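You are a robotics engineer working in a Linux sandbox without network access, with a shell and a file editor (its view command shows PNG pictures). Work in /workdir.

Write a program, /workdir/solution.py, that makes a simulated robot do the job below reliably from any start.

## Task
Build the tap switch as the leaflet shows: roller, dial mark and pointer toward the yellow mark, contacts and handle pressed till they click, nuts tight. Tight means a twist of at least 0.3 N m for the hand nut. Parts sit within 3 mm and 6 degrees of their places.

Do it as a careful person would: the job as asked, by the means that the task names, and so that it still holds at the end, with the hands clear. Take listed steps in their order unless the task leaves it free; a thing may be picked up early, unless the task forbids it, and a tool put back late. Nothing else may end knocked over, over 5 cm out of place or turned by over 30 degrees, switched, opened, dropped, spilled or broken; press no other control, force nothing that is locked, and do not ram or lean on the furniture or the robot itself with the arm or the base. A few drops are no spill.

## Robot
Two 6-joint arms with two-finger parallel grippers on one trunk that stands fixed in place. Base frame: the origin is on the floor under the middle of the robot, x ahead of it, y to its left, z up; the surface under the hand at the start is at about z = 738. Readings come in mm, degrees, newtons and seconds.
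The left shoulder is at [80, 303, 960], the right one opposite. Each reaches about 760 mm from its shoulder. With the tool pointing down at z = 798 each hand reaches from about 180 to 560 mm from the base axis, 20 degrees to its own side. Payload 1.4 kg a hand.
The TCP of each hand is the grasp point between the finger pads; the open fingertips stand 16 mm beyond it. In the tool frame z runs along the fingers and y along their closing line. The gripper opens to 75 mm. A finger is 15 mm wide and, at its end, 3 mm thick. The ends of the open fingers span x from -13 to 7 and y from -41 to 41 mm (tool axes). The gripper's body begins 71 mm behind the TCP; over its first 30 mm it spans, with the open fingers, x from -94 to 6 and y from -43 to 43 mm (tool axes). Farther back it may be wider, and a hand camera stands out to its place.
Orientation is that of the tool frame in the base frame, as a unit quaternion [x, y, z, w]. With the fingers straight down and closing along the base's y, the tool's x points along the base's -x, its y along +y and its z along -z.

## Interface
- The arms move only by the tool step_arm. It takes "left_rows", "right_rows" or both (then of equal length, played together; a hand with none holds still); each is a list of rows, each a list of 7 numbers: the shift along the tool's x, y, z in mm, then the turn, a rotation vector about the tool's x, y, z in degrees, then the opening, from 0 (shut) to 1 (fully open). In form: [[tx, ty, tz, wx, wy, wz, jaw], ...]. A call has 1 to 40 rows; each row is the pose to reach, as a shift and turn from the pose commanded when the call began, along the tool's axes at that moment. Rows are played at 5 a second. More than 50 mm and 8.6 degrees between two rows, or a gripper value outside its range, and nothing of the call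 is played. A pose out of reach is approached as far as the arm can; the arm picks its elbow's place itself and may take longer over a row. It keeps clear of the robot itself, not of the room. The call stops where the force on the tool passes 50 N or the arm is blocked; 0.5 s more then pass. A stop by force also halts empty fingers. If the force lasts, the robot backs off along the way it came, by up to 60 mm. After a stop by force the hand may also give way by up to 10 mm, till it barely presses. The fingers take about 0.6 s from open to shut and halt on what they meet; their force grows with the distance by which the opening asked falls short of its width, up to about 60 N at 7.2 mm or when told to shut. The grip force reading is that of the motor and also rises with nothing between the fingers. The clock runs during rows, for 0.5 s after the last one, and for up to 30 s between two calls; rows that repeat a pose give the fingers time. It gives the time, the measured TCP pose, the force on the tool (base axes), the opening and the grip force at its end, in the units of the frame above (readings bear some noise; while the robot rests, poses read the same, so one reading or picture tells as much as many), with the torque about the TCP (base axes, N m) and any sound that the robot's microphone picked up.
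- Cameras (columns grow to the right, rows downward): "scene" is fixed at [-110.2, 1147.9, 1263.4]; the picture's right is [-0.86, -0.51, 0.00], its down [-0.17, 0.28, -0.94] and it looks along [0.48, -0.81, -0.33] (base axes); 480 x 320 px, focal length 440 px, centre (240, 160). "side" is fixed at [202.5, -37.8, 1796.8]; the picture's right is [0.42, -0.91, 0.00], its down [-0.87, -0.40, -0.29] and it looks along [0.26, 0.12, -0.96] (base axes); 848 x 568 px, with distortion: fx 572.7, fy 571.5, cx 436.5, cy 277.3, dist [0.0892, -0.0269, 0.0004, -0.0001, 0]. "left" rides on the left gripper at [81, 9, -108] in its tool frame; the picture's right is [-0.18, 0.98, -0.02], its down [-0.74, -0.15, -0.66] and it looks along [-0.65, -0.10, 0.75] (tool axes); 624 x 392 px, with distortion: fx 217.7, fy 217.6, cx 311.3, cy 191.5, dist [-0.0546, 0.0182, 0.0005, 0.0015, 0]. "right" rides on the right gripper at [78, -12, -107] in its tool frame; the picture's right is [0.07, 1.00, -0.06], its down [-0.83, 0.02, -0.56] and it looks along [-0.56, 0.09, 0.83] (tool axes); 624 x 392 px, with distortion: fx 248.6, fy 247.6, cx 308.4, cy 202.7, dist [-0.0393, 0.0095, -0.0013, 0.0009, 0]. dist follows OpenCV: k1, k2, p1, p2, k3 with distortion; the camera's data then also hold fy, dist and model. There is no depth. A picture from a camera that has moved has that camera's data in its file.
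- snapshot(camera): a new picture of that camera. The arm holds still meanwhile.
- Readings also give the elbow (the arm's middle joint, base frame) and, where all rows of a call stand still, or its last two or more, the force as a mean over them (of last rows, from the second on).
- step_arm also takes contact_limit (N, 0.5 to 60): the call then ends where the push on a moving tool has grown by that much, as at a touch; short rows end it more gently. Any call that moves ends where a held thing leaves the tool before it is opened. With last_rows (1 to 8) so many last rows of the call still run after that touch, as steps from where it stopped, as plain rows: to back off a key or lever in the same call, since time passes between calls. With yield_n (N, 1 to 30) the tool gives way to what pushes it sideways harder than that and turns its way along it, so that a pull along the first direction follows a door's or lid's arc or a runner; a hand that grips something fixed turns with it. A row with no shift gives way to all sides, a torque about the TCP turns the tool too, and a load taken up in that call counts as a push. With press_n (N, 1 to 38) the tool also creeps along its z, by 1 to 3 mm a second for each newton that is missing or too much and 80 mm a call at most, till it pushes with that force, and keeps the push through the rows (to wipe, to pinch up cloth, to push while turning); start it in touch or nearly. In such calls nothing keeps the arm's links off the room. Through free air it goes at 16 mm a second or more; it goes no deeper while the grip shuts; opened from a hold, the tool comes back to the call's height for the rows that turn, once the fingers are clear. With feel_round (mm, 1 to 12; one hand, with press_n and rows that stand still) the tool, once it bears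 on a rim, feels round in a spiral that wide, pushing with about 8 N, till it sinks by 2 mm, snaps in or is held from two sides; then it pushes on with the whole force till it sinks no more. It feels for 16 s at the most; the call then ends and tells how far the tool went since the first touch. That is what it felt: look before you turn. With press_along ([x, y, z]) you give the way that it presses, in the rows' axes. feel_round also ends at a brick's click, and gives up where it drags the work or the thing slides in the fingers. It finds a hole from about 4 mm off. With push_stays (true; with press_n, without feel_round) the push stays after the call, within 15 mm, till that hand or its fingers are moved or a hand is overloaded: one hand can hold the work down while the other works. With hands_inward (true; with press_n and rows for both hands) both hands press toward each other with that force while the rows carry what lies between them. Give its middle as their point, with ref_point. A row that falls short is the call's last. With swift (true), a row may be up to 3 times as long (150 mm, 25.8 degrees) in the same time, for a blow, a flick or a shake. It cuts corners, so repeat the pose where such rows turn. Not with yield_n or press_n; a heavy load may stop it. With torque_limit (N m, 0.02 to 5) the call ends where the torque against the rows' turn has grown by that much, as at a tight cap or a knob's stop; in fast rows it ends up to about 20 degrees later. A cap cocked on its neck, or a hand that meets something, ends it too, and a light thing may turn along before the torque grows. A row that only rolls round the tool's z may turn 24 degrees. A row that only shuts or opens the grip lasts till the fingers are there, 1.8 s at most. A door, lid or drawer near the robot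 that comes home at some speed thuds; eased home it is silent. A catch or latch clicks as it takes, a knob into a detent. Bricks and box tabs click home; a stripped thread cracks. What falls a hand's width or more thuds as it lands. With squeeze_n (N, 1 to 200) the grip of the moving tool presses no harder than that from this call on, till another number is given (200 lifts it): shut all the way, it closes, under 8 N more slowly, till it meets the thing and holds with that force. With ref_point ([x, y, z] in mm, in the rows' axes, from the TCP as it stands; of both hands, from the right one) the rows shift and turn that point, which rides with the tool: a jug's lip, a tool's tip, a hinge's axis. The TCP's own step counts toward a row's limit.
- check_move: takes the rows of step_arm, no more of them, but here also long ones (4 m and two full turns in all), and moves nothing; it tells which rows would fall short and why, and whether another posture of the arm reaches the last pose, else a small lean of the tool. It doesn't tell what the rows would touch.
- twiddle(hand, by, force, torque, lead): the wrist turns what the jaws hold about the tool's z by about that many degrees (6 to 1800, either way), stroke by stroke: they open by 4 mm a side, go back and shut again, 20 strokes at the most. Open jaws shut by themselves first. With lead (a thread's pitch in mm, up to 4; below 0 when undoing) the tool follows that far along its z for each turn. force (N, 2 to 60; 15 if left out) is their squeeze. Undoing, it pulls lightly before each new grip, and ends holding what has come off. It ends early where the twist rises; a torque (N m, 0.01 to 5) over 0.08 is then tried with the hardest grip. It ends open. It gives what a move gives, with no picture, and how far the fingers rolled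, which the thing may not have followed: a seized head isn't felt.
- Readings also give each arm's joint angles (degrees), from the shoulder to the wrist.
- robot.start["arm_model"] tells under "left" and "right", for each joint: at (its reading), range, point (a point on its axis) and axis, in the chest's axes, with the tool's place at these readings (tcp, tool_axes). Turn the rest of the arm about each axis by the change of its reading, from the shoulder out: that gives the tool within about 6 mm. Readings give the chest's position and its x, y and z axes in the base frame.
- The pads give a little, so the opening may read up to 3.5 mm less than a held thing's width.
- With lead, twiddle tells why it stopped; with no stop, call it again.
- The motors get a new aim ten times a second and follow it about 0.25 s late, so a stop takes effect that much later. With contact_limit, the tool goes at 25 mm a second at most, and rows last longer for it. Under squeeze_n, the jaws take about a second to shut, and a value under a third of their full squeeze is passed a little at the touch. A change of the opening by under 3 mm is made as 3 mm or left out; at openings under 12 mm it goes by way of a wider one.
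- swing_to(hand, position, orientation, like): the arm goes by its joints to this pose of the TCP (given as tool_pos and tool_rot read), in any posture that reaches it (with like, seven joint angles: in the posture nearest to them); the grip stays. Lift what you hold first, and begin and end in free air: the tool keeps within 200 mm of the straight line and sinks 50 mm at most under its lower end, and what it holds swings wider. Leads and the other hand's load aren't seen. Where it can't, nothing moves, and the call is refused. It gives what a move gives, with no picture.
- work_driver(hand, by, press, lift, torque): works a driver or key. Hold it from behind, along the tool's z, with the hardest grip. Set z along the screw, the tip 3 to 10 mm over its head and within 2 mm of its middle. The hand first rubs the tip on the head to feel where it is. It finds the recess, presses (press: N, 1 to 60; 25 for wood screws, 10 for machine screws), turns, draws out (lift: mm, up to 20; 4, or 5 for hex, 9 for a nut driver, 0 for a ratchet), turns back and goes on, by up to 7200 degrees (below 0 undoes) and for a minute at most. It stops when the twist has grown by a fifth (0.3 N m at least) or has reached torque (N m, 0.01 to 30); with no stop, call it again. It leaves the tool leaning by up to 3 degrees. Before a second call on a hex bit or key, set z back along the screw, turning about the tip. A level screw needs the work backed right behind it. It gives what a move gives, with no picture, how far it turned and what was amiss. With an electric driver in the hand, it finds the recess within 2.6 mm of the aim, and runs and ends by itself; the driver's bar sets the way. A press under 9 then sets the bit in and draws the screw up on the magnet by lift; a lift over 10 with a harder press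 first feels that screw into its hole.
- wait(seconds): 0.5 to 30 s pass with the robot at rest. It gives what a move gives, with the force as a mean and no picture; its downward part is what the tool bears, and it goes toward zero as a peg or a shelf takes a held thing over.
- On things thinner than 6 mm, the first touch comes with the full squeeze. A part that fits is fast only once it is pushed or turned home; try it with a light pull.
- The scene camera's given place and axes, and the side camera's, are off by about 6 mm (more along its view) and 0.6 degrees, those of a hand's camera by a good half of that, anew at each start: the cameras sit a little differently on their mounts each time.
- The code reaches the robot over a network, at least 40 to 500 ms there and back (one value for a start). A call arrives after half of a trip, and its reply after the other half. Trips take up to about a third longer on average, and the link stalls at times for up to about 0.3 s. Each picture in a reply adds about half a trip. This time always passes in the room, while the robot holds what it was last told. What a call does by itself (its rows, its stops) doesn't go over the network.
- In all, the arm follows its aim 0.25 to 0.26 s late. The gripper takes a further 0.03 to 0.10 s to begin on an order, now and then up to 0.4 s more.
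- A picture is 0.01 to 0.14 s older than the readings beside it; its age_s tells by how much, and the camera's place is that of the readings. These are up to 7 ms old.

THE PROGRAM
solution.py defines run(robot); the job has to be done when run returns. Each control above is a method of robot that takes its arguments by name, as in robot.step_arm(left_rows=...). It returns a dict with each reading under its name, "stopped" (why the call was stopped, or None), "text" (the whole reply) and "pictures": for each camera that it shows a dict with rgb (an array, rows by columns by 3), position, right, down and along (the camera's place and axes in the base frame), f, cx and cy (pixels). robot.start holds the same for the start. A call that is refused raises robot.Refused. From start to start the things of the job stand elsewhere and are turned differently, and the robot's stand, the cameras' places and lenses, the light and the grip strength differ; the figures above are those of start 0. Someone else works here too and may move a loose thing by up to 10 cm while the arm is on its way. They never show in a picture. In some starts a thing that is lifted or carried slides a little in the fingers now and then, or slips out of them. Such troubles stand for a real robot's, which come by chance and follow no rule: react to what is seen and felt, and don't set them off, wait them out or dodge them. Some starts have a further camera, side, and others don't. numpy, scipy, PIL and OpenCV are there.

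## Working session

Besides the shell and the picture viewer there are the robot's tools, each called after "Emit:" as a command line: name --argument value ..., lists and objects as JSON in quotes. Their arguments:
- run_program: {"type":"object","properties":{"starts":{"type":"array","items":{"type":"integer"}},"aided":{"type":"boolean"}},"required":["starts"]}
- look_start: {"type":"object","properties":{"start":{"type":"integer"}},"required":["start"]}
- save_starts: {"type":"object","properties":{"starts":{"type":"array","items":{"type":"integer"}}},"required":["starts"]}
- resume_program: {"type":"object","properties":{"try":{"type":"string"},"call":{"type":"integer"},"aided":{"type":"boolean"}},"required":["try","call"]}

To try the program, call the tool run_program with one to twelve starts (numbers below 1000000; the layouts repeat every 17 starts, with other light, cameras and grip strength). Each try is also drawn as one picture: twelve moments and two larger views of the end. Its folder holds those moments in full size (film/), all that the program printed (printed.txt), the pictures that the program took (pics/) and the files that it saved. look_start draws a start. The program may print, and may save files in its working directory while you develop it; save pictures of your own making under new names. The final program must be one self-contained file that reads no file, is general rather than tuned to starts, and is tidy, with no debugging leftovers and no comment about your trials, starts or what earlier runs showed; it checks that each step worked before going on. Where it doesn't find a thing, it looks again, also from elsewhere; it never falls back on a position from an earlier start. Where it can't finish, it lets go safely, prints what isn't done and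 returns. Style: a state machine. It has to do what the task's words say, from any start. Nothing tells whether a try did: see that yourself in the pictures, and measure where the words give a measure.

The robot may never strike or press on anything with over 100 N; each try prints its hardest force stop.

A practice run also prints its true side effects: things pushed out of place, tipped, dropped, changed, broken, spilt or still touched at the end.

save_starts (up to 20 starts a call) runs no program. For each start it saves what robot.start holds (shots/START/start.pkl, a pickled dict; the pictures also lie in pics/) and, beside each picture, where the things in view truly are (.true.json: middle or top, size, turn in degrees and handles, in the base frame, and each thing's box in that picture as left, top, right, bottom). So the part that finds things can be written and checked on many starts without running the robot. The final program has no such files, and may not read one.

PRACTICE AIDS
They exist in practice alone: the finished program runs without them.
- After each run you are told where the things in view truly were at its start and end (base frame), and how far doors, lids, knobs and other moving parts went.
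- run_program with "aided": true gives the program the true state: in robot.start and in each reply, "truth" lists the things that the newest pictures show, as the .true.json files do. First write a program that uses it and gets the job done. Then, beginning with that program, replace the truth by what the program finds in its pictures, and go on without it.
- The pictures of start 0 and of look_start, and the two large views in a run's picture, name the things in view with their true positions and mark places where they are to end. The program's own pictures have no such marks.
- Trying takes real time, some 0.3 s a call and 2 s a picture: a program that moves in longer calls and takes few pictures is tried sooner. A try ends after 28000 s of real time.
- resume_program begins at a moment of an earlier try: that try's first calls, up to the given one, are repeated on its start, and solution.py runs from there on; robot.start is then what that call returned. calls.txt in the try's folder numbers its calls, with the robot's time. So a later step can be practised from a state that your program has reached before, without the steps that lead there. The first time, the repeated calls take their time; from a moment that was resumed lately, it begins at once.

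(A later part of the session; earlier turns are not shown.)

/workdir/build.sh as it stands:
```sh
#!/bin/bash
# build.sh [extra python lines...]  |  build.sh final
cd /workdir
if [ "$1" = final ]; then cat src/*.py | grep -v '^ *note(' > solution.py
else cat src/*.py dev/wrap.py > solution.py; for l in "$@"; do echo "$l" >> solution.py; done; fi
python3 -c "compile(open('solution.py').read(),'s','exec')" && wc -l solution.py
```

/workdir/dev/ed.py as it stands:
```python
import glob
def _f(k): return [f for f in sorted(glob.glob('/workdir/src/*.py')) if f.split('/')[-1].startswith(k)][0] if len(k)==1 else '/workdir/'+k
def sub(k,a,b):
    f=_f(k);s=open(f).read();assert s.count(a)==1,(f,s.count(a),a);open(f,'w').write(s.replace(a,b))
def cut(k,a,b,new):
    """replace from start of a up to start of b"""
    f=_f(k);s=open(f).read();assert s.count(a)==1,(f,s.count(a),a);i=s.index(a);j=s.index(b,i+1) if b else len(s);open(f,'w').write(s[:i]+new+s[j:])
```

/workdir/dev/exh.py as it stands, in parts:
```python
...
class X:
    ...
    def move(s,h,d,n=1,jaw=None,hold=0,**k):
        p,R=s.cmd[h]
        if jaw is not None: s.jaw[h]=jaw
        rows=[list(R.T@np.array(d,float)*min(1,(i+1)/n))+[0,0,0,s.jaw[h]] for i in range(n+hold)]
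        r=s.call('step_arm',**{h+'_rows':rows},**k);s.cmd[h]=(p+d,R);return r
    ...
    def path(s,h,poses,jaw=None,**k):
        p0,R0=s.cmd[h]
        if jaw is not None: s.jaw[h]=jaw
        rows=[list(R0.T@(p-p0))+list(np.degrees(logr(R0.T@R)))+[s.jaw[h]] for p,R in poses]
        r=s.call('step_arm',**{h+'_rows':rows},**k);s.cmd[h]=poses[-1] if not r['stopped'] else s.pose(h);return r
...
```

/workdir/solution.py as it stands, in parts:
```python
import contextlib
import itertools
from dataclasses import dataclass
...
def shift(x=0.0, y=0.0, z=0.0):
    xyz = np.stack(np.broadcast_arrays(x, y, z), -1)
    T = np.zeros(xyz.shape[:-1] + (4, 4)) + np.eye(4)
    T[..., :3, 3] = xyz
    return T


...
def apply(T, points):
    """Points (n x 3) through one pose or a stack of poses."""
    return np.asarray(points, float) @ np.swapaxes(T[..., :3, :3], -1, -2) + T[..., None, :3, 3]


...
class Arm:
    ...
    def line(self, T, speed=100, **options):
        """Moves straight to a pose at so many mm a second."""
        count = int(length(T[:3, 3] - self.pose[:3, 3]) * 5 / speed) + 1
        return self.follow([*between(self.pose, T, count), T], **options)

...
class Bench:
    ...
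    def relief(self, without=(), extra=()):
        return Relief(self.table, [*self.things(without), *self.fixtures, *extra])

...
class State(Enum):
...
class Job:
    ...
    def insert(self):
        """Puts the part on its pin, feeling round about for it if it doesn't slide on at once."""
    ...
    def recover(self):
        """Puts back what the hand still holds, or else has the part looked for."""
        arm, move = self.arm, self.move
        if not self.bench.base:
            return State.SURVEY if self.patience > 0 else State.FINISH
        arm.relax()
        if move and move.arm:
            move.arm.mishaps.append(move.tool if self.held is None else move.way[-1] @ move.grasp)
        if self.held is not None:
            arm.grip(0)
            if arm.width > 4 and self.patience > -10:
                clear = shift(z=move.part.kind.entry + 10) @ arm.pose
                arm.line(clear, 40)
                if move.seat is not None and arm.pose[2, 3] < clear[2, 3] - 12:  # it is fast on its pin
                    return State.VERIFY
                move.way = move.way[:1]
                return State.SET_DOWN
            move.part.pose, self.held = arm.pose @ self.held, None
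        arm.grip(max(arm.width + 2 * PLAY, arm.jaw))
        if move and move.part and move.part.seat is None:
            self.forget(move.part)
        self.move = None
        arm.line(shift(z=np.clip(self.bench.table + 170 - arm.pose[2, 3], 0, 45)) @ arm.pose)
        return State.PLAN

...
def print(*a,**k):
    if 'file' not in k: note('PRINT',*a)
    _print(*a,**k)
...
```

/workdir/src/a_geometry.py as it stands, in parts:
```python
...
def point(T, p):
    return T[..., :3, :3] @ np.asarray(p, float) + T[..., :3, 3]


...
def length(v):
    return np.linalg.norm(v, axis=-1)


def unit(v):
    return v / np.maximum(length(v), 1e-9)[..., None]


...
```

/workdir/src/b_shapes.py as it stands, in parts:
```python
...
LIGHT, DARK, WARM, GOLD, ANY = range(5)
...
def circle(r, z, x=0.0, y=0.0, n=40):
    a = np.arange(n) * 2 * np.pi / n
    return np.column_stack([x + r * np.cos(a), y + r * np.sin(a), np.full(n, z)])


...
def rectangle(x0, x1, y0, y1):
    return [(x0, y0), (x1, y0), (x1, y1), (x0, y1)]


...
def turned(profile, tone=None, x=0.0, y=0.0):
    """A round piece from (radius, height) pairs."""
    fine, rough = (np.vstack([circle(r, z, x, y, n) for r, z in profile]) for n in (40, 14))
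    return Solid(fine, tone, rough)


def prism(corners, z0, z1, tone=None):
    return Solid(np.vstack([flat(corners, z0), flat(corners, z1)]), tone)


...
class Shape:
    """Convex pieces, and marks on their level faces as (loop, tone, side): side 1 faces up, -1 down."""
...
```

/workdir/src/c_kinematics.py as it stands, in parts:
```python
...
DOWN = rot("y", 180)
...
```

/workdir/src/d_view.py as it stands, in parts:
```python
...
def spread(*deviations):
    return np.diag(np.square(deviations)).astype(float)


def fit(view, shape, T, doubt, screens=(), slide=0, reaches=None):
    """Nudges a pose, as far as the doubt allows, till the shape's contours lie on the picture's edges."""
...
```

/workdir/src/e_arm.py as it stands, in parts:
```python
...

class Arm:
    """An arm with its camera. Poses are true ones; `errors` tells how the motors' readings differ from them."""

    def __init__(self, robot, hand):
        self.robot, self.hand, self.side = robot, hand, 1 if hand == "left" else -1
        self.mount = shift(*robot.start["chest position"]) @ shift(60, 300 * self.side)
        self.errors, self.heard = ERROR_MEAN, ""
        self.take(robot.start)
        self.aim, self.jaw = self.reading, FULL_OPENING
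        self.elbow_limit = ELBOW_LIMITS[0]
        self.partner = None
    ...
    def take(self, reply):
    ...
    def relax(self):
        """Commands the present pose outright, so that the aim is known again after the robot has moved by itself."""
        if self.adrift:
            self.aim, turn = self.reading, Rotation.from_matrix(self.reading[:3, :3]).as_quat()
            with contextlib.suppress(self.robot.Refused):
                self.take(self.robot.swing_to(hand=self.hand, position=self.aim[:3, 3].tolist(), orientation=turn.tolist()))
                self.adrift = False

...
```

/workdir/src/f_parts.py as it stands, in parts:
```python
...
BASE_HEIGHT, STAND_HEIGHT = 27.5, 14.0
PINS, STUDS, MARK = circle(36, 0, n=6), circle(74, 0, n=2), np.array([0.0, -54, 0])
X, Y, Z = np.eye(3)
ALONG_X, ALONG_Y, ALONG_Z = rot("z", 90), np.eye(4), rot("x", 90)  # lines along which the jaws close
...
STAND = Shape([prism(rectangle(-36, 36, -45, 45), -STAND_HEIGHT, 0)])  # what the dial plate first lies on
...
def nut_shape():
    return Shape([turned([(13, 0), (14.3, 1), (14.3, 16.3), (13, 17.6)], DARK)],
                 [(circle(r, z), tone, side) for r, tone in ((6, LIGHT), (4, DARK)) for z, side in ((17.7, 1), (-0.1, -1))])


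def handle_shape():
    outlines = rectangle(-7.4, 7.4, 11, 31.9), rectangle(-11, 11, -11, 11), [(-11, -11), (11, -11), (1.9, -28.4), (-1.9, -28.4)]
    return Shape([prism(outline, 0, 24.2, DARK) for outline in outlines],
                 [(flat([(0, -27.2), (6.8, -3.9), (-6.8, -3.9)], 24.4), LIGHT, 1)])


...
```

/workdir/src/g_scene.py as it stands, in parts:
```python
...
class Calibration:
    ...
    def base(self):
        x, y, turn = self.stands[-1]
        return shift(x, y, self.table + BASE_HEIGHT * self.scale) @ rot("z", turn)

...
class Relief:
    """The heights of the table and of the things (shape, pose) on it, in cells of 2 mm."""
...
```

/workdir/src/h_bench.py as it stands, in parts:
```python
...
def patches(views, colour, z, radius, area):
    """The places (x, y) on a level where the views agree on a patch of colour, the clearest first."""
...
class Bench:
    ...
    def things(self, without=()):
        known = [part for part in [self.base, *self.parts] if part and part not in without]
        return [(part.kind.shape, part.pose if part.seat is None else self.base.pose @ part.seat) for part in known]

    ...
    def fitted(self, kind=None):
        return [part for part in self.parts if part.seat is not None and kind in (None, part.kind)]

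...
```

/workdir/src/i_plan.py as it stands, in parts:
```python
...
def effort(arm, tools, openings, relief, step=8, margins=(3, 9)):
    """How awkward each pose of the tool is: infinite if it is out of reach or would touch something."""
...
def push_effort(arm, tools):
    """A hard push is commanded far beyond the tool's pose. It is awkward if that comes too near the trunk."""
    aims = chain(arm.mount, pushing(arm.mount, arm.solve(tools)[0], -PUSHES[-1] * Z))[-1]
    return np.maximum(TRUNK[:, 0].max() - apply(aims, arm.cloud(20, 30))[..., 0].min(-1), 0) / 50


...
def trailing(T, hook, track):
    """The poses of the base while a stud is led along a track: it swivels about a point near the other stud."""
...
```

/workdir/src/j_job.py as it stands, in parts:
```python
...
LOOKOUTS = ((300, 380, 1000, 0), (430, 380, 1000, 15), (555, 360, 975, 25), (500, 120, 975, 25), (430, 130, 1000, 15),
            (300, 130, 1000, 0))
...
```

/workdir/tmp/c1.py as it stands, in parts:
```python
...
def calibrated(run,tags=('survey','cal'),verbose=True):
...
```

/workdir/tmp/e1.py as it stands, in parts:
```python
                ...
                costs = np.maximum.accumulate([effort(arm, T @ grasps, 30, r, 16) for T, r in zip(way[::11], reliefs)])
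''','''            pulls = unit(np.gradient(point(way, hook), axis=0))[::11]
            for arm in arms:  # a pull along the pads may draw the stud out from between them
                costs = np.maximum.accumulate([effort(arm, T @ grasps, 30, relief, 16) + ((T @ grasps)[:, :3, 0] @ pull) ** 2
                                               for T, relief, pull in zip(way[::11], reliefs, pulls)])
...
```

```bash
cd /workdir && grep -l -E "lost its hold|sit right" runs/02*/printed.txt | while read f; do echo "$f: $(grep -E 'lost its hold|sit right' $f | head -4 | tr '\n' '|')"; done; cat dev/wrap.py; cat sm.sh; cat tmp/tw.py; df -h /workdir | tail -1
```

```text
runs/025_start16/printed.txt: SET_DOWN: the left hand lost its hold|
runs/025_start44/printed.txt: TOW: the right hand lost its hold|SET_DOWN: the right hand lost its hold|
runs/025_start49/printed.txt: INSERT: the right hand lost its hold|
runs/026_start27/printed.txt: SET_DOWN: the right hand lost its hold|TOW: the right hand lost its hold|SET_DOWN: the left hand lost its hold|INSERT: the right hand lost its hold|
runs/026_start35/printed.txt: INSERT: the right hand lost its hold|
runs/028_start20/printed.txt: INSERT: the left hand lost its hold|
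runs/028_start61/printed.txt: TOW: the right hand lost its hold|


# ---- dev wrapper
import pickle,time,traceback,os
np.set_printoptions(precision=1,suppress=True,linewidth=250,legacy='1.25')
cv2.setNumThreads(1)
LOG=open('notes.txt','w');TXT=open('texts.txt','w');NOW=dict(t=0,n=0,pic=0,truth=[])
def _fmt(x): return '%.1f'%x if isinstance(x,(float,np.floating)) else str(x)
def note(*a,view=None,items=(),job=None,loud=0):
    s='%d %.0fs '%(NOW['n'],NOW['t'])+' '.join(map(_fmt,a))
    if view is not None:
        NOW['pic']+=1;os.makedirs('ov',exist_ok=True);s+=' [ov%d]'%NOW['pic']
        im=cv2.resize(np.clip(view.rgb*190,0,255).astype(np.uint8)[:,:,::-1],None,fx=2,fy=2,interpolation=cv2.INTER_CUBIC)
        for sh,T in items:
            for p in Outline(view,sh,T).pixels: cv2.circle(im,tuple(np.round((p*2+.5)*8).astype(int).tolist()),5,(0,255,0),-1,cv2.LINE_AA,3)
        cv2.imwrite('ov/%d.jpg'%NOW['pic'],im[::-1,::-1])
        pickle.dump(dict(text=s,k=view.k,view={a:b for a,b in view.__dict__.items() if a not in('rgb','free','arm')},scale=JOB[0].bench.calibration.scale,table=JOB[0].bench.table,
            items=[(_name(sh),T) for sh,T in items],fit=NOW.get('fit'),things=[(_name(sh),T) for sh,T in JOB[0].bench.things()]),open('ov/%d.pkl'%NOW['pic'],'wb'))
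    print(s,file=LOG,flush=True)
    if job is not None and a[1]=='PLAN':
        os.makedirs('st',exist_ok=True);
        st=dict(errors=[x.errors for x in job.arms],eyes=[x.eye for x in job.arms],cal=(job.bench.calibration.scale,job.bench.calibration.table,job.bench.calibration.stands,[(s[0].hand,*s[1:]) for s in job.bench.calibration.sightings]),base=job.bench.base.pose,parts=[(p.kind.name,p.pose,p.seat) for p in job.bench.parts],fix=[T for _,T in job.bench.fixtures],arm=job.arm.hand,jaws=[x.jaw for x in job.arms],last=NOW['last'])
        pickle.dump(st,open('st/%d.pkl'%NOW['n'],'wb'))
        if STOP(job): raise SystemExit
JOB=[]
_init=Job.__init__
def _init2(s,r): JOB.append(s);_init(s,r)
Job.__init__=_init2
def _name(sh):
    K=JOB[0].bench.kinds
    return ([k.name for k in [K.base,*K.order] if k.shape is sh]+['gripper'])[0]
_fit=fit
def fit(view,shape,T,doubt,screens=(),*a,**k):
    NOW['fit']=(_name(shape),T,doubt,[(_name(s),S) for s,S in screens],a,k,bool(view.free.all()))
    return _fit(view,shape,T,doubt,screens,*a,**k)
_look=Arm.look
def _look2(s,table):
    v=_look(s,table);v.k,v.width,v.tool,v.hand,v.truth=NOW['n'],s.width,s.pose,s.hand,NOW['truth']
    v.white=NOW['rgb'].reshape(-1,3).mean(0)/v.rgb.reshape(-1,3).mean(0,dtype=float);os.makedirs('lk',exist_ok=True)
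    cv2.imwrite('lk/%d.png'%v.k,NOW['rgb'][:,:,::-1],[cv2.IMWRITE_PNG_COMPRESSION,1])
    pickle.dump({a:b for a,b in v.__dict__.items() if a not in('rgb','free','arm')},open('lk/%d.pkl'%v.k,'wb'))
    return v
Arm.look=_look2
_print=print
def print(*a,**k):
    if 'file' not in k: note('PRINT',*a)
    _print(*a,**k)
class Proxy:
    def __init__(s,r): s._r=r;s.start=r.start;s.Refused=r.Refused
    def __getattr__(s,n):
        def call(**k):
            NOW['n']+=1;r=getattr(s._r,n)(**k);NOW['t']=r.get('time_s',NOW['t'])
            if n=='snapshot': NOW['rgb']=r['pictures'][k['camera']]['rgb'];NOW['truth']=r.get('truth',[])
            else:
                NOW['last']={a:b for a,b in r.items() if a!='pictures'}
                skip=('left_','right_','chest','time_s','truth','left joints allow','right joints allow');h=k.get('hand') or ('left' if 'left_rows' in k else 'right')
                _print(NOW['n'],NOW['t'],n,{a:(len(b) if 'rows' in a else np.round(b,2) if isinstance(b,list) else b) for a,b in k.items()},r.get(h+'_tool_pos'),r.get(h+'_width'),r.get(h+'_wrist_force'),r.get('stopped') or '',' | '.join(l for l in r['text'].split('\n') if not l.startswith(skip)),{a:b for a,b in r.items() if not a.startswith(skip) and a not in('text','pictures','stopped')},file=TXT,flush=True)
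            return r
        return call
RESUME=None
STOP=lambda job:False
def run(robot):
    t0=time.process_time()
    try:
        if RESUME:
            st=pickle.load(open('/workdir/runs/%s/st/%d.pkl'%RESUME,'rb'));px=Proxy(robot);NOW['n']=RESUME[1]
            px.start={**px.wait(seconds=.5),'pictures':{h:px.snapshot(camera=h)['pictures'][h] for h in HANDS}}
            job=Job(px);B=job.bench;C=B.calibration;A=dict(zip(HANDS,job.arms))
            for a,e,y,j in zip(job.arms,st['errors'],st['eyes'],st['jaws']): a.errors,a.eye,a.jaw=e,y,j
            C.scale,C.table,C.stands,sg=st['cal'];C.sightings=[(A[s[0]],*s[1:]) for s in sg];B.kinds.rescale(C.scale);K={k.name:k for k in B.kinds.order}
            B.base=Part(B.kinds.base,st['base']);B.parts=[Part(K[n],T,s,s is not None) for n,T,s in st['parts']];B.fixtures=[(STAND,T) for T in st['fix']];job.arm=A[st['arm']]
            job.run(State.PLAN)
        else: Job(Proxy(robot)).run()
    except SystemExit: pass
    except Exception: print(traceback.format_exc()[-900:])
    import resource
    note('cpu',time.process_time()-t0,'MB',resource.getrusage(0).ru_maxrss//1024)
#!/bin/bash
for r in /workdir/runs/$1_*; do echo -n "${r##*/} snaps $(grep -c 'heard: snap' $r/texts.txt) "; grep -o 'heard: [a-z]*' $r/texts.txt | grep -v snap | sort | uniq -c | tr '\n' ' '; grep -o 'STATE [A-Z_]*' $r/notes.txt | grep -E 'PLAN|RECOVER|SEARCH|TOW|NUDGE|INSPECT|AGAIN|SURVEY|FIND' | sort | uniq -c | awk '{printf "%s:%s ",$3,$1}'; echo -n "maxtry $(grep -o 'tried [0-9]' $r/notes.txt | sort | tail -1 | cut -c7) "; tail -1 $r/notes.txt; done
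import glob,re,sys,numpy as np
for d in sorted(sum([glob.glob('runs/%s_*'%p) for p in sys.argv[1:]],[])):
    seqs=[];last=1e9
    for l in open(d+'/notes.txt'):
        if ' stroke ' in l:
            a=l.split('stroke ')[1];w=a.split();st=float(a.split(']')[1].split()[0])
            if float(w[2])<last: seqs.append([])
            last=float(w[2]);seqs[-1].append((int(w[0]),float(w[4]),st,'True' in a))
    for s in seqs:
        run=np.array([(t,st) for w,t,st,_ in s[:-12] if t<15]).reshape(-1,2)
        print(d[5:],'run %.0f±%.0f strain %.1f'%(run[:,0].mean(),run[:,0].std(),run[:,1].mean()) if len(run) else '',' '.join('%d/%.1f%s'%(t,st,'*'*b) for w,t,st,b in s[-13:] if t>12))
/dev/vda        252G  6.8G   75G   9% /
```

```bash
cd /workdir && for r in $(grep -l "left the tool" runs/*/texts.txt); do echo "== $r"; grep -B1 "left the tool" $r | grep -v '^--' | cut -c1-150; done | head -70
```

```text
== runs/017_start12/texts.txt
111 224.0 step_arm {'left_rows': 2, 'squeeze_n': 200} [510.9, -68.3, 835.7] 7.8 [0.2, 1.4, 0.7]   {}
112 228.2 step_arm {'left_rows': 24} [295.5, -25.9, 825.3] 0.0 [-1.1, -0.7, -0.4] stopped in row 17 (left hand): the held thing left the tool; the com
141 287.1 step_arm {'right_rows': 2, 'squeeze_n': 200} [372.5, -41.4, 840.5] 7.8 [-1.9, -1.0, 0.7]   {}
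142 291.6 step_arm {'right_rows': 24} [231.4, 3.1, 836.7] 0.0 [0.2, -0.4, -0.4] stopped in row 20 (right hand): the held thing left the tool; the comm
== runs/023_start36/texts.txt
331 749.9 step_arm {'left_rows': 2, 'squeeze_n': 35} [402.5, 211.4, 787.4] 11.6 [2.0, -0.5, 1.0]   {}
332 752.4 step_arm {'left_rows': 25} [381.0, 150.5, 814.4] 0.0 [-1.1, 1.0, 0.4] stopped in row 9 (left hand): the held thing left the tool; the comman
429 925.9 step_arm {'right_rows': 2, 'squeeze_n': 35} [510.4, -93.8, 761.6] 35.7 [-0.9, 0.2, 0.6]   {}
430 928.6 step_arm {'right_rows': 20} [487.9, -81.0, 802.0] 0.0 [-0.4, -1.0, 0.0] stopped in row 5 (right hand): the held thing left the tool; the com
457 977.7 step_arm {'right_rows': 2, 'squeeze_n': 35} [509.1, -68.9, 762.5] 36.0 [-0.6, -0.1, 0.3]   {}
458 980.3 step_arm {'right_rows': 21} [495.0, -75.7, 774.4] 0.0 [-1.5, -0.1, -0.4] stopped in row 4 (right hand): the held thing left the tool; the co
== runs/025_start16/texts.txt
61 129.0 step_arm {'left_rows': 2, 'squeeze_n': 35} [311.5, 114.1, 759.7] 14.0 [1.0, -1.5, 0.9]   {}
62 131.2 step_arm {'left_rows': 13} [313.7, 219.3, 788.8] 0.2 [1.7, -1.1, -0.8] stopped in row 9 (left hand): the held thing left the tool; the comman
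== runs/025_start44/texts.txt
85 173.1 step_arm {'right_rows': 2, 'squeeze_n': 200} [626.2, -121.1, 840.1] 7.9 [-0.8, 0.6, 0.7]   {}
86 176.9 step_arm {'right_rows': 15} [395.5, -21.0, 813.8] 0.0 [0.2, 0.7, 0.3] stopped in row 13 (right hand): the held thing left the tool; the comma
465 956.0 step_arm {'right_rows': 2, 'squeeze_n': 35} [632.7, -286.6, 773.5] 38.5 [1.2, -0.8, 1.0]   {}
466 958.7 step_arm {'right_rows': 23} [604.6, -295.3, 817.1] 0.0 [4.3, -0.5, 0.1] stopped in row 5 (right hand): the held thing left the tool; the com
== runs/025_start49/texts.txt
404 800.7 step_arm {'right_rows': 2, 'squeeze_n': 35} [341.7, -223.6, 762.7] 34.1 [-0.8, -0.8, 1.4]   {}
405 802.6 step_arm {'right_rows': 16} [356.4, -170.2, 809.1] 0.0 [-1.8, -1.7, -0.5] stopped in row 4 (right hand): the held thing left the tool; the c
== runs/026_start27/texts.txt
80 154.2 step_arm {'right_rows': 2, 'squeeze_n': 35} [424.3, -182.8, 765.0] 14.0 [-0.8, 0.2, 0.7]   {}
81 156.0 step_arm {'right_rows': 25} [390.4, -177.2, 797.1] 0.0 [-0.9, -0.4, -0.9] stopped in row 6 (right hand): the held thing left the tool; the co
121 249.4 step_arm {'right_rows': 2, 'squeeze_n': 200} [627.7, -120.2, 813.9] 7.8 [0.6, 0.2, 1.7]   {}
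122 252.7 step_arm {'right_rows': 13} [415.1, -81.3, 804.2] 0.0 [-1.0, -1.2, -0.5] stopped in row 13 (right hand): the held thing left the tool; the c
302 659.2 step_arm {'left_rows': 2, 'squeeze_n': 35} [555.8, 165.8, 766.1] 14.2 [7.3, -2.3, -1.9]   {}
303 662.3 step_arm {'left_rows': 34} [509.8, 178.4, 837.0] 0.0 [0.1, 0.7, -0.6] stopped in row 10 (left hand): the held thing left the tool; the comma
456 960.3 step_arm {'right_rows': 2, 'squeeze_n': 35} [437.4, -190.7, 759.2] 38.2 [-1.4, -1.2, 1.1]   {}
457 963.4 step_arm {'right_rows': 25} [434.1, -165.0, 866.0] 0.0 [-0.2, 0.3, 0.1] stopped in row 7 (right hand): the held thing left the tool; the com
== runs/026_start35/texts.txt
632 1415.8 step_arm {'right_rows': 2, 'squeeze_n': 35} [553.7, -231.7, 776.0] 25.3 [1.6, 0.1, 1.3]   {}
633 1419.4 step_arm {'right_rows': 34} [502.3, -162.1, 830.0] 0.0 [-0.1, -0.5, 0.7] stopped in row 11 (right hand): the held thing left the tool; the 
== runs/028_start20/texts.txt
171 398.6 step_arm {'left_rows': 2, 'squeeze_n': 35} [259.8, 128.7, 755.8] 12.4 [0.7, -0.4, 1.2]   {}
172 400.6 step_arm {'left_rows': 12} [270.5, 101.9, 786.7] 0.0 [0.1, 0.9, 0.4] stopped in row 5 (left hand): the held thing left the tool; the command
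== runs/028_start61/texts.txt
89 198.7 step_arm {'right_rows': 3} [529.6, -108.3, 802.6] 8.0 [9.9, 1.4, -0.3]   {}
90 200.2 step_arm {'right_rows': 3} [434.5, -88.0, 787.7] 0.0 [-1.9, -1.7, 0.8] stopped in row 3 (right hand): the held thing left the tool; the comma
```

```bash
cd /workdir && cp -r src tmp/src_028 && cat dev/ed.py && python3 - <<'E'
import sys,glob,re
sys.path.insert(0,'dev')
from ed import *
sub('a','import contextlib\n','''"""Builds the tap switch: six contacts, the rotor, two spacers, the dial plate, two hand nuts and the handle.

The hand cameras find the base and the parts by fitting the outlines of their shapes to the edges in the pictures.
The base is also the target on which the arms' errors, the parts' scale and the table's height are calibrated. It is
towed to where both hands reach it from above. Each part is then picked up, set down and gripped anew if it lies badly,
checked in the fingers and put on its pin. Contacts and handle count as fast once they click, nuts once they take
the twist. `Job` is the state machine that runs all this.
"""

import contextlib
''')
sub('j','''                move.way = move.way[:1]
                return State.SET_DOWN
''','''                move.way = move.way[:1]
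                return State.SET_DOWN
            if arm.width > 4:  # it can't be taken back, so it is lowered onto whatever is below
                gap = self.bench.relief([move.part]).gap(apply(arm.pose @ self.held, move.part.kind.skin), 2)
                arm.line(shift(z=-max(gap, 0)) @ arm.pose, 40)
''')
for f in sorted(glob.glob('src/*.py')):
    s=open(f).read().strip('\n')
    open(f,'w').write(('' if 'a_geo' in f else '\n\n')+s+'\n')
E
./build.sh final; awk 'length>125{n++} length>m{m=length} END{print n,m}' solution.py; awk 'length>125{print FILENAME": "length": "$0}' src/*.py | grep -v ': *note('; python3 -m pyflakes solution.py 2>&1 | head; python3 - <<'E'
import ast,re
s=open('/workdir/solution.py').read();t=ast.parse(s)
names={n.name for n in ast.walk(t) if isinstance(n,(ast.FunctionDef,ast.ClassDef))}|{n.id for n in ast.walk(t) if isinstance(n,ast.Name) and isinstance(n.ctx,ast.Store)}|{n.attr for n in ast.walk(t) if isinstance(n,ast.Attribute) and isinstance(n.ctx,ast.Store)}
print([n for n in names if len(re.findall(r'\b%s\b'%n,s))<2])
for f in ast.walk(t):
    if isinstance(f,ast.FunctionDef):
        st={n.id for n in ast.walk(f) if isinstance(n,ast.Name) and isinstance(n.ctx,ast.Store)}|{a.arg for a in f.args.args};ld={n.id for n in ast.walk(f) if isinstance(n,ast.Name) and isinstance(n.ctx,ast.Load)}
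        if st-ld-{'_'}: print(f.name,st-ld-{'_'})
E
```

```text
import glob
def _f(k): return [f for f in sorted(glob.glob('/workdir/src/*.py')) if f.split('/')[-1].startswith(k)][0] if len(k)==1 else '/workdir/'+k
def sub(k,a,b):
    f=_f(k);s=open(f).read();assert s.count(a)==1,(f,s.count(a),a);open(f,'w').write(s.replace(a,b))
def cut(k,a,b,new):
    """replace from start of a up to start of b"""
    f=_f(k);s=open(f).read();assert s.count(a)==1,(f,s.count(a),a);i=s.index(a);j=s.index(b,i+1) if b else len(s);open(f,'w').write(s[:i]+new+s[j:])
1791 solution.py
5 129
src/e_arm.py: 127:     return Shape(fingers + [prism(rectangle(-30, 9, -span, span), -75, -51), prism(rectangle(-94, -30, -span, span), -75, -56),
src/f_parts.py: 128:     outlines = rectangle(-7.4, 7.4, 11, 31.9), rectangle(-11, 11, -11, 11), [(-11, -11), (11, -11), (1.9, -28.4), (-1.9, -28.4)]
src/i_plan.py: 127:             way = trailing(base.pose, hook, start + t * (end - start) + 2 * t * (1 - t) * bow * np.cross(Z, unit(end - start)))
src/i_plan.py: 128:             pulls, clutter = unit(np.gradient(point(way, hook), axis=0))[::11], bench.relief([base, *blocking, *bench.fitted()])
src/j_job.py: 129:                 planner, state = (plan_twist, State.TIGHTEN) if part.kind is bench.kinds.nut else (plan_press, State.PRESS_AGAIN)
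python3.13: No module named pyflakes
['approach', 'verify', 'press', 'recover', 'press_again', 'search', 'set_down', 'pick_up', 'finish', 'Y', 'inspect', 'tighten', 'survey', 'find_base', 'insert']
follow {'aim'}
spots {'self'}
```

```bash
cd /workdir && awk 'length>120{print FILENAME":"FNR": "$0}' src/*.py | grep -v ': *note(' | sed 's/src\/\(.\)_[a-z]*.py/\1/'
```

```text
c:8: LINKS = [shift(20) @ rot("y", -90), shift(264), shift(245, 0, 60), shift(74), shift(), shift(166.3, 0, -44) @ rot("y", 90)]
e:26:     return Shape(fingers + [prism(rectangle(-30, 9, -span, span), -75, -51), prism(rectangle(-94, -30, -span, span), -75, -56),
e:175:                 self.take(self.robot.swing_to(hand=self.hand, position=self.aim[:3, 3].tolist(), orientation=turn.tolist()))
f:19:     solids = [prism(rectangle(-90, 90, -62.5, 62.5), -7.5, 0, WARM), prism(rectangle(-95, 95, -67.5, 67.5), -27.5, -7.5),
f:54:                  [(circle(r, z), tone, side) for r, tone in ((6, LIGHT), (4, DARK)) for z, side in ((17.7, 1), (-0.1, -1))])
f:58:     outlines = rectangle(-7.4, 7.4, 11, 31.9), rectangle(-11, 11, -11, 11), [(-11, -11), (11, -11), (1.9, -28.4), (-1.9, -28.4)]
f:98:                             [((0, 0, 16), ALONG_X, 14, 0), ((0, 0, 8), ALONG_X, 14, 1.2), ((0, 0, 12), ALONG_Z, 24, 0.6)],
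h:103:         return fit(view, self.kinds.base.shape, self.base.pose, spread(4, 4, 3, 0.5, 0.5, 2), self.things([self.base]), 12)
h:128:         """The likeliest poses of a kind that rests in a given way with its patch at a place, and the best views of it."""
h:181:         places = [place for place, _ in patches(views, kind.colour, self.table + BASE_HEIGHT, kind.patch_radius, self.AREA)]
i:177:         costs = effort(arm, shift(z=Relief.HEADROOM) @ T @ grasps, 0, bench.relief([part])) + push_effort(arm, T @ grasps)
i:240:             way = trailing(base.pose, hook, start + t * (end - start) + 2 * t * (1 - t) * bow * np.cross(Z, unit(end - start)))
i:244:         cost = sum(part.kind.shape.radius / 20 for part in blocking) + (abs(bow) + length(end - start)) / 300 + length(miss)
i:248:             pulls, clutter = unit(np.gradient(point(way, hook), axis=0))[::11], bench.relief([base, *blocking, *bench.fitted()])
j:72:         return [self.look_from(arm, shift(x, y * arm.side, z) @ rot("y", -tilt) @ DOWN @ turn) for x, y, z, tilt in LOOKOUTS]
j:77:         tools = np.array([shift(*place) @ rot("z", turn) @ rot("y", tilt) @ rot("x", lean) @ DOWN @ back for turn in TURNS
j:209:         bench.fixtures = bench.fixtures or [(STAND, part.pose) for part in bench.loose if part.kind is bench.kinds.plate]
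j:233:                 planner, state = (plan_twist, State.TIGHTEN) if part.kind is bench.kinds.nut else (plan_press, State.PRESS_AGAIN)
```

```bash
cd /workdir && python3 - <<'E'
import sys
sys.path.insert(0,'dev')
from ed import *
sub('c','shift(74), shift(), shift(166.3','shift(74), shift(),\n         shift(166.3')
cut('e','    return Shape(fingers + [prism(rectangle(-30, 9','\n\nclass Arm','''    sliders = [prism(rectangle(-30, 9, -span, span), -75, -51), prism(rectangle(-94, -30, -span, span), -75, -56)]
    body = [prism(rectangle(-94, 9, -45, 45), -101, -64), turned([(32, -101), (32, -140)], x=-44)]
    return Shape(fingers + sliders + body)
''')
sub('e','''            self.aim, turn = self.reading, Rotation.from_matrix(self.reading[:3, :3]).as_quat()
            with contextlib.suppress(self.robot.Refused):
                self.take(self.robot.swing_to(hand=self.hand, position=self.aim[:3, 3].tolist(), orientation=turn.tolist()))
''','''            self.aim = self.reading
            position, turn = self.aim[:3, 3].tolist(), Rotation.from_matrix(self.aim[:3, :3]).as_quat().tolist()
            with contextlib.suppress(self.robot.Refused):
                self.take(self.robot.swing_to(hand=self.hand, position=position, orientation=turn))
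''')
sub('f','X, Y, Z = np.eye(3)','X, _, Z = np.eye(3)')
sub('f','''-7.5, 0, WARM), prism(rectangle(-95, 95, -67.5, 67.5), -27.5, -7.5),
              turned(''','''-7.5, 0, WARM),
              prism(rectangle(-95, 95, -67.5, 67.5), -27.5, -7.5), turned(''')
cut('f','    return Shape([turned([(13, 0), (14.3, 1)','\n\ndef handle_shape','''    marks = [(circle(r, z), tone, side) for r, tone in ((6, LIGHT), (4, DARK)) for z, side in ((17.7, 1), (-0.1, -1))]
    return Shape([turned([(13, 0), (14.3, 1), (14.3, 16.3), (13, 17.6)], DARK)], marks)
''')
sub('f','''    outlines = rectangle(-7.4, 7.4, 11, 31.9), rectangle(-11, 11, -11, 11), [(-11, -11), (11, -11), (1.9, -28.4), (-1.9, -28.4)]
''','''    pointer = [(-11, -11), (11, -11), (1.9, -28.4), (-1.9, -28.4)]
    outlines = rectangle(-7.4, 7.4, 11, 31.9), rectangle(-11, 11, -11, 11), pointer
''')
sub('f','''((0, 0, 8), ALONG_X, 14, 1.2), ((0, 0, 12), ALONG_Z, 24, 0.6)],''','''((0, 0, 8), ALONG_X, 14, 1.2),
                             ((0, 0, 12), ALONG_Z, 24, 0.6)],''')
sub('h','''        return fit(view, self.kinds.base.shape, self.base.pose, spread(4, 4, 3, 0.5, 0.5, 2), self.things([self.base]), 12)
''','''        doubt = spread(4, 4, 3, 0.5, 0.5, 2)
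        return fit(view, self.kinds.base.shape, self.base.pose, doubt, self.things([self.base]), 12)
''')
sub('h','''"""The likeliest poses of a kind that rests in a given way with its patch at a place, and the best views of it."""''','''"""The likeliest poses of a kind that rests in a given way with its patch at a place, and its best views."""''')
sub('h','''        places = [place for place, _ in patches(views, kind.colour, self.table + BASE_HEIGHT, kind.patch_radius, self.AREA)]
''','''        top = self.table + BASE_HEIGHT
        places = [place for place, _ in patches(views, kind.colour, top, kind.patch_radius, self.AREA)]
''')
sub('i','''        costs = effort(arm, shift(z=Relief.HEADROOM) @ T @ grasps, 0, bench.relief([part])) + push_effort(arm, T @ grasps)
''','''        costs = effort(arm, shift(z=Relief.HEADROOM) @ T @ grasps, 0, bench.relief([part]))
        costs += push_effort(arm, T @ grasps)
''')
sub('i','''            way = trailing(base.pose, hook, start + t * (end - start) + 2 * t * (1 - t) * bow * np.cross(Z, unit(end - start)))
''','''            track = start + t * (end - start) + 2 * t * (1 - t) * bow * np.cross(Z, unit(end - start))
            way = trailing(base.pose, hook, track)
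''')
sub('i','''        cost = sum(part.kind.shape.radius / 20 for part in blocking) + (abs(bow) + length(end - start)) / 300 + length(miss)
''','''        cost = (abs(bow) + length(end - start)) / 300 + length(miss)
        cost += sum(part.kind.shape.radius / 20 for part in blocking)
''')
sub('i','''            pulls, clutter = unit(np.gradient(point(way, hook), axis=0))[::11], bench.relief([base, *blocking, *bench.fitted()])
''','''            pulls = unit(np.gradient(point(way, hook), axis=0))[::11]
            clutter = bench.relief([base, *blocking, *bench.fitted()])
''')
sub('j','''@ DOWN @ turn) for x, y, z, tilt in LOOKOUTS]''','''@ DOWN @ turn)
                for x, y, z, tilt in LOOKOUTS]''')
sub('j','''@ DOWN @ back for turn in TURNS
                          for tilt in (-30, -15, 0, 15, 30) for lean in (-20, 0, 20) for back in stand_off])''','''@ DOWN @ back
                          for turn in TURNS for tilt in (-30, -15, 0, 15, 30) for lean in (-20, 0, 20)
                          for back in stand_off])''')
sub('j','''        bench.fixtures = bench.fixtures or [(STAND, part.pose) for part in bench.loose if part.kind is bench.kinds.plate]
''','''        if not bench.fixtures:
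            bench.fixtures = [(STAND, part.pose) for part in bench.loose if part.kind is bench.kinds.plate]
''')
sub('j','''                planner, state = (plan_twist, State.TIGHTEN) if part.kind is bench.kinds.nut else (plan_press, State.PRESS_AGAIN)
''','''                planner, state = (plan_press, State.PRESS_AGAIN) if part.kind.clicks else (plan_twist, State.TIGHTEN)
''')
E
awk 'length>120{print FILENAME":"FNR": "$0}' src/*.py | grep -v ': *note('; ./build.sh "STOP=lambda job: job.patience<40"
```

```text
1907 solution.py
```

```bash
cd /workdir && python3 - <<'E'
import sys
sys.path.insert(0,'dev')
from ed import *
sub('j','''                planner, state = (plan_press, State.PRESS_AGAIN) if part.kind.clicks else (plan_twist, State.TIGHTEN)
''','''                is_nut = part.kind is bench.kinds.nut
                planner, state = (plan_twist, State.TIGHTEN) if is_nut else (plan_press, State.PRESS_AGAIN)
''')
E
./build.sh "STOP=lambda job: job.patience<40"
```

```text
1908 solution.py
```

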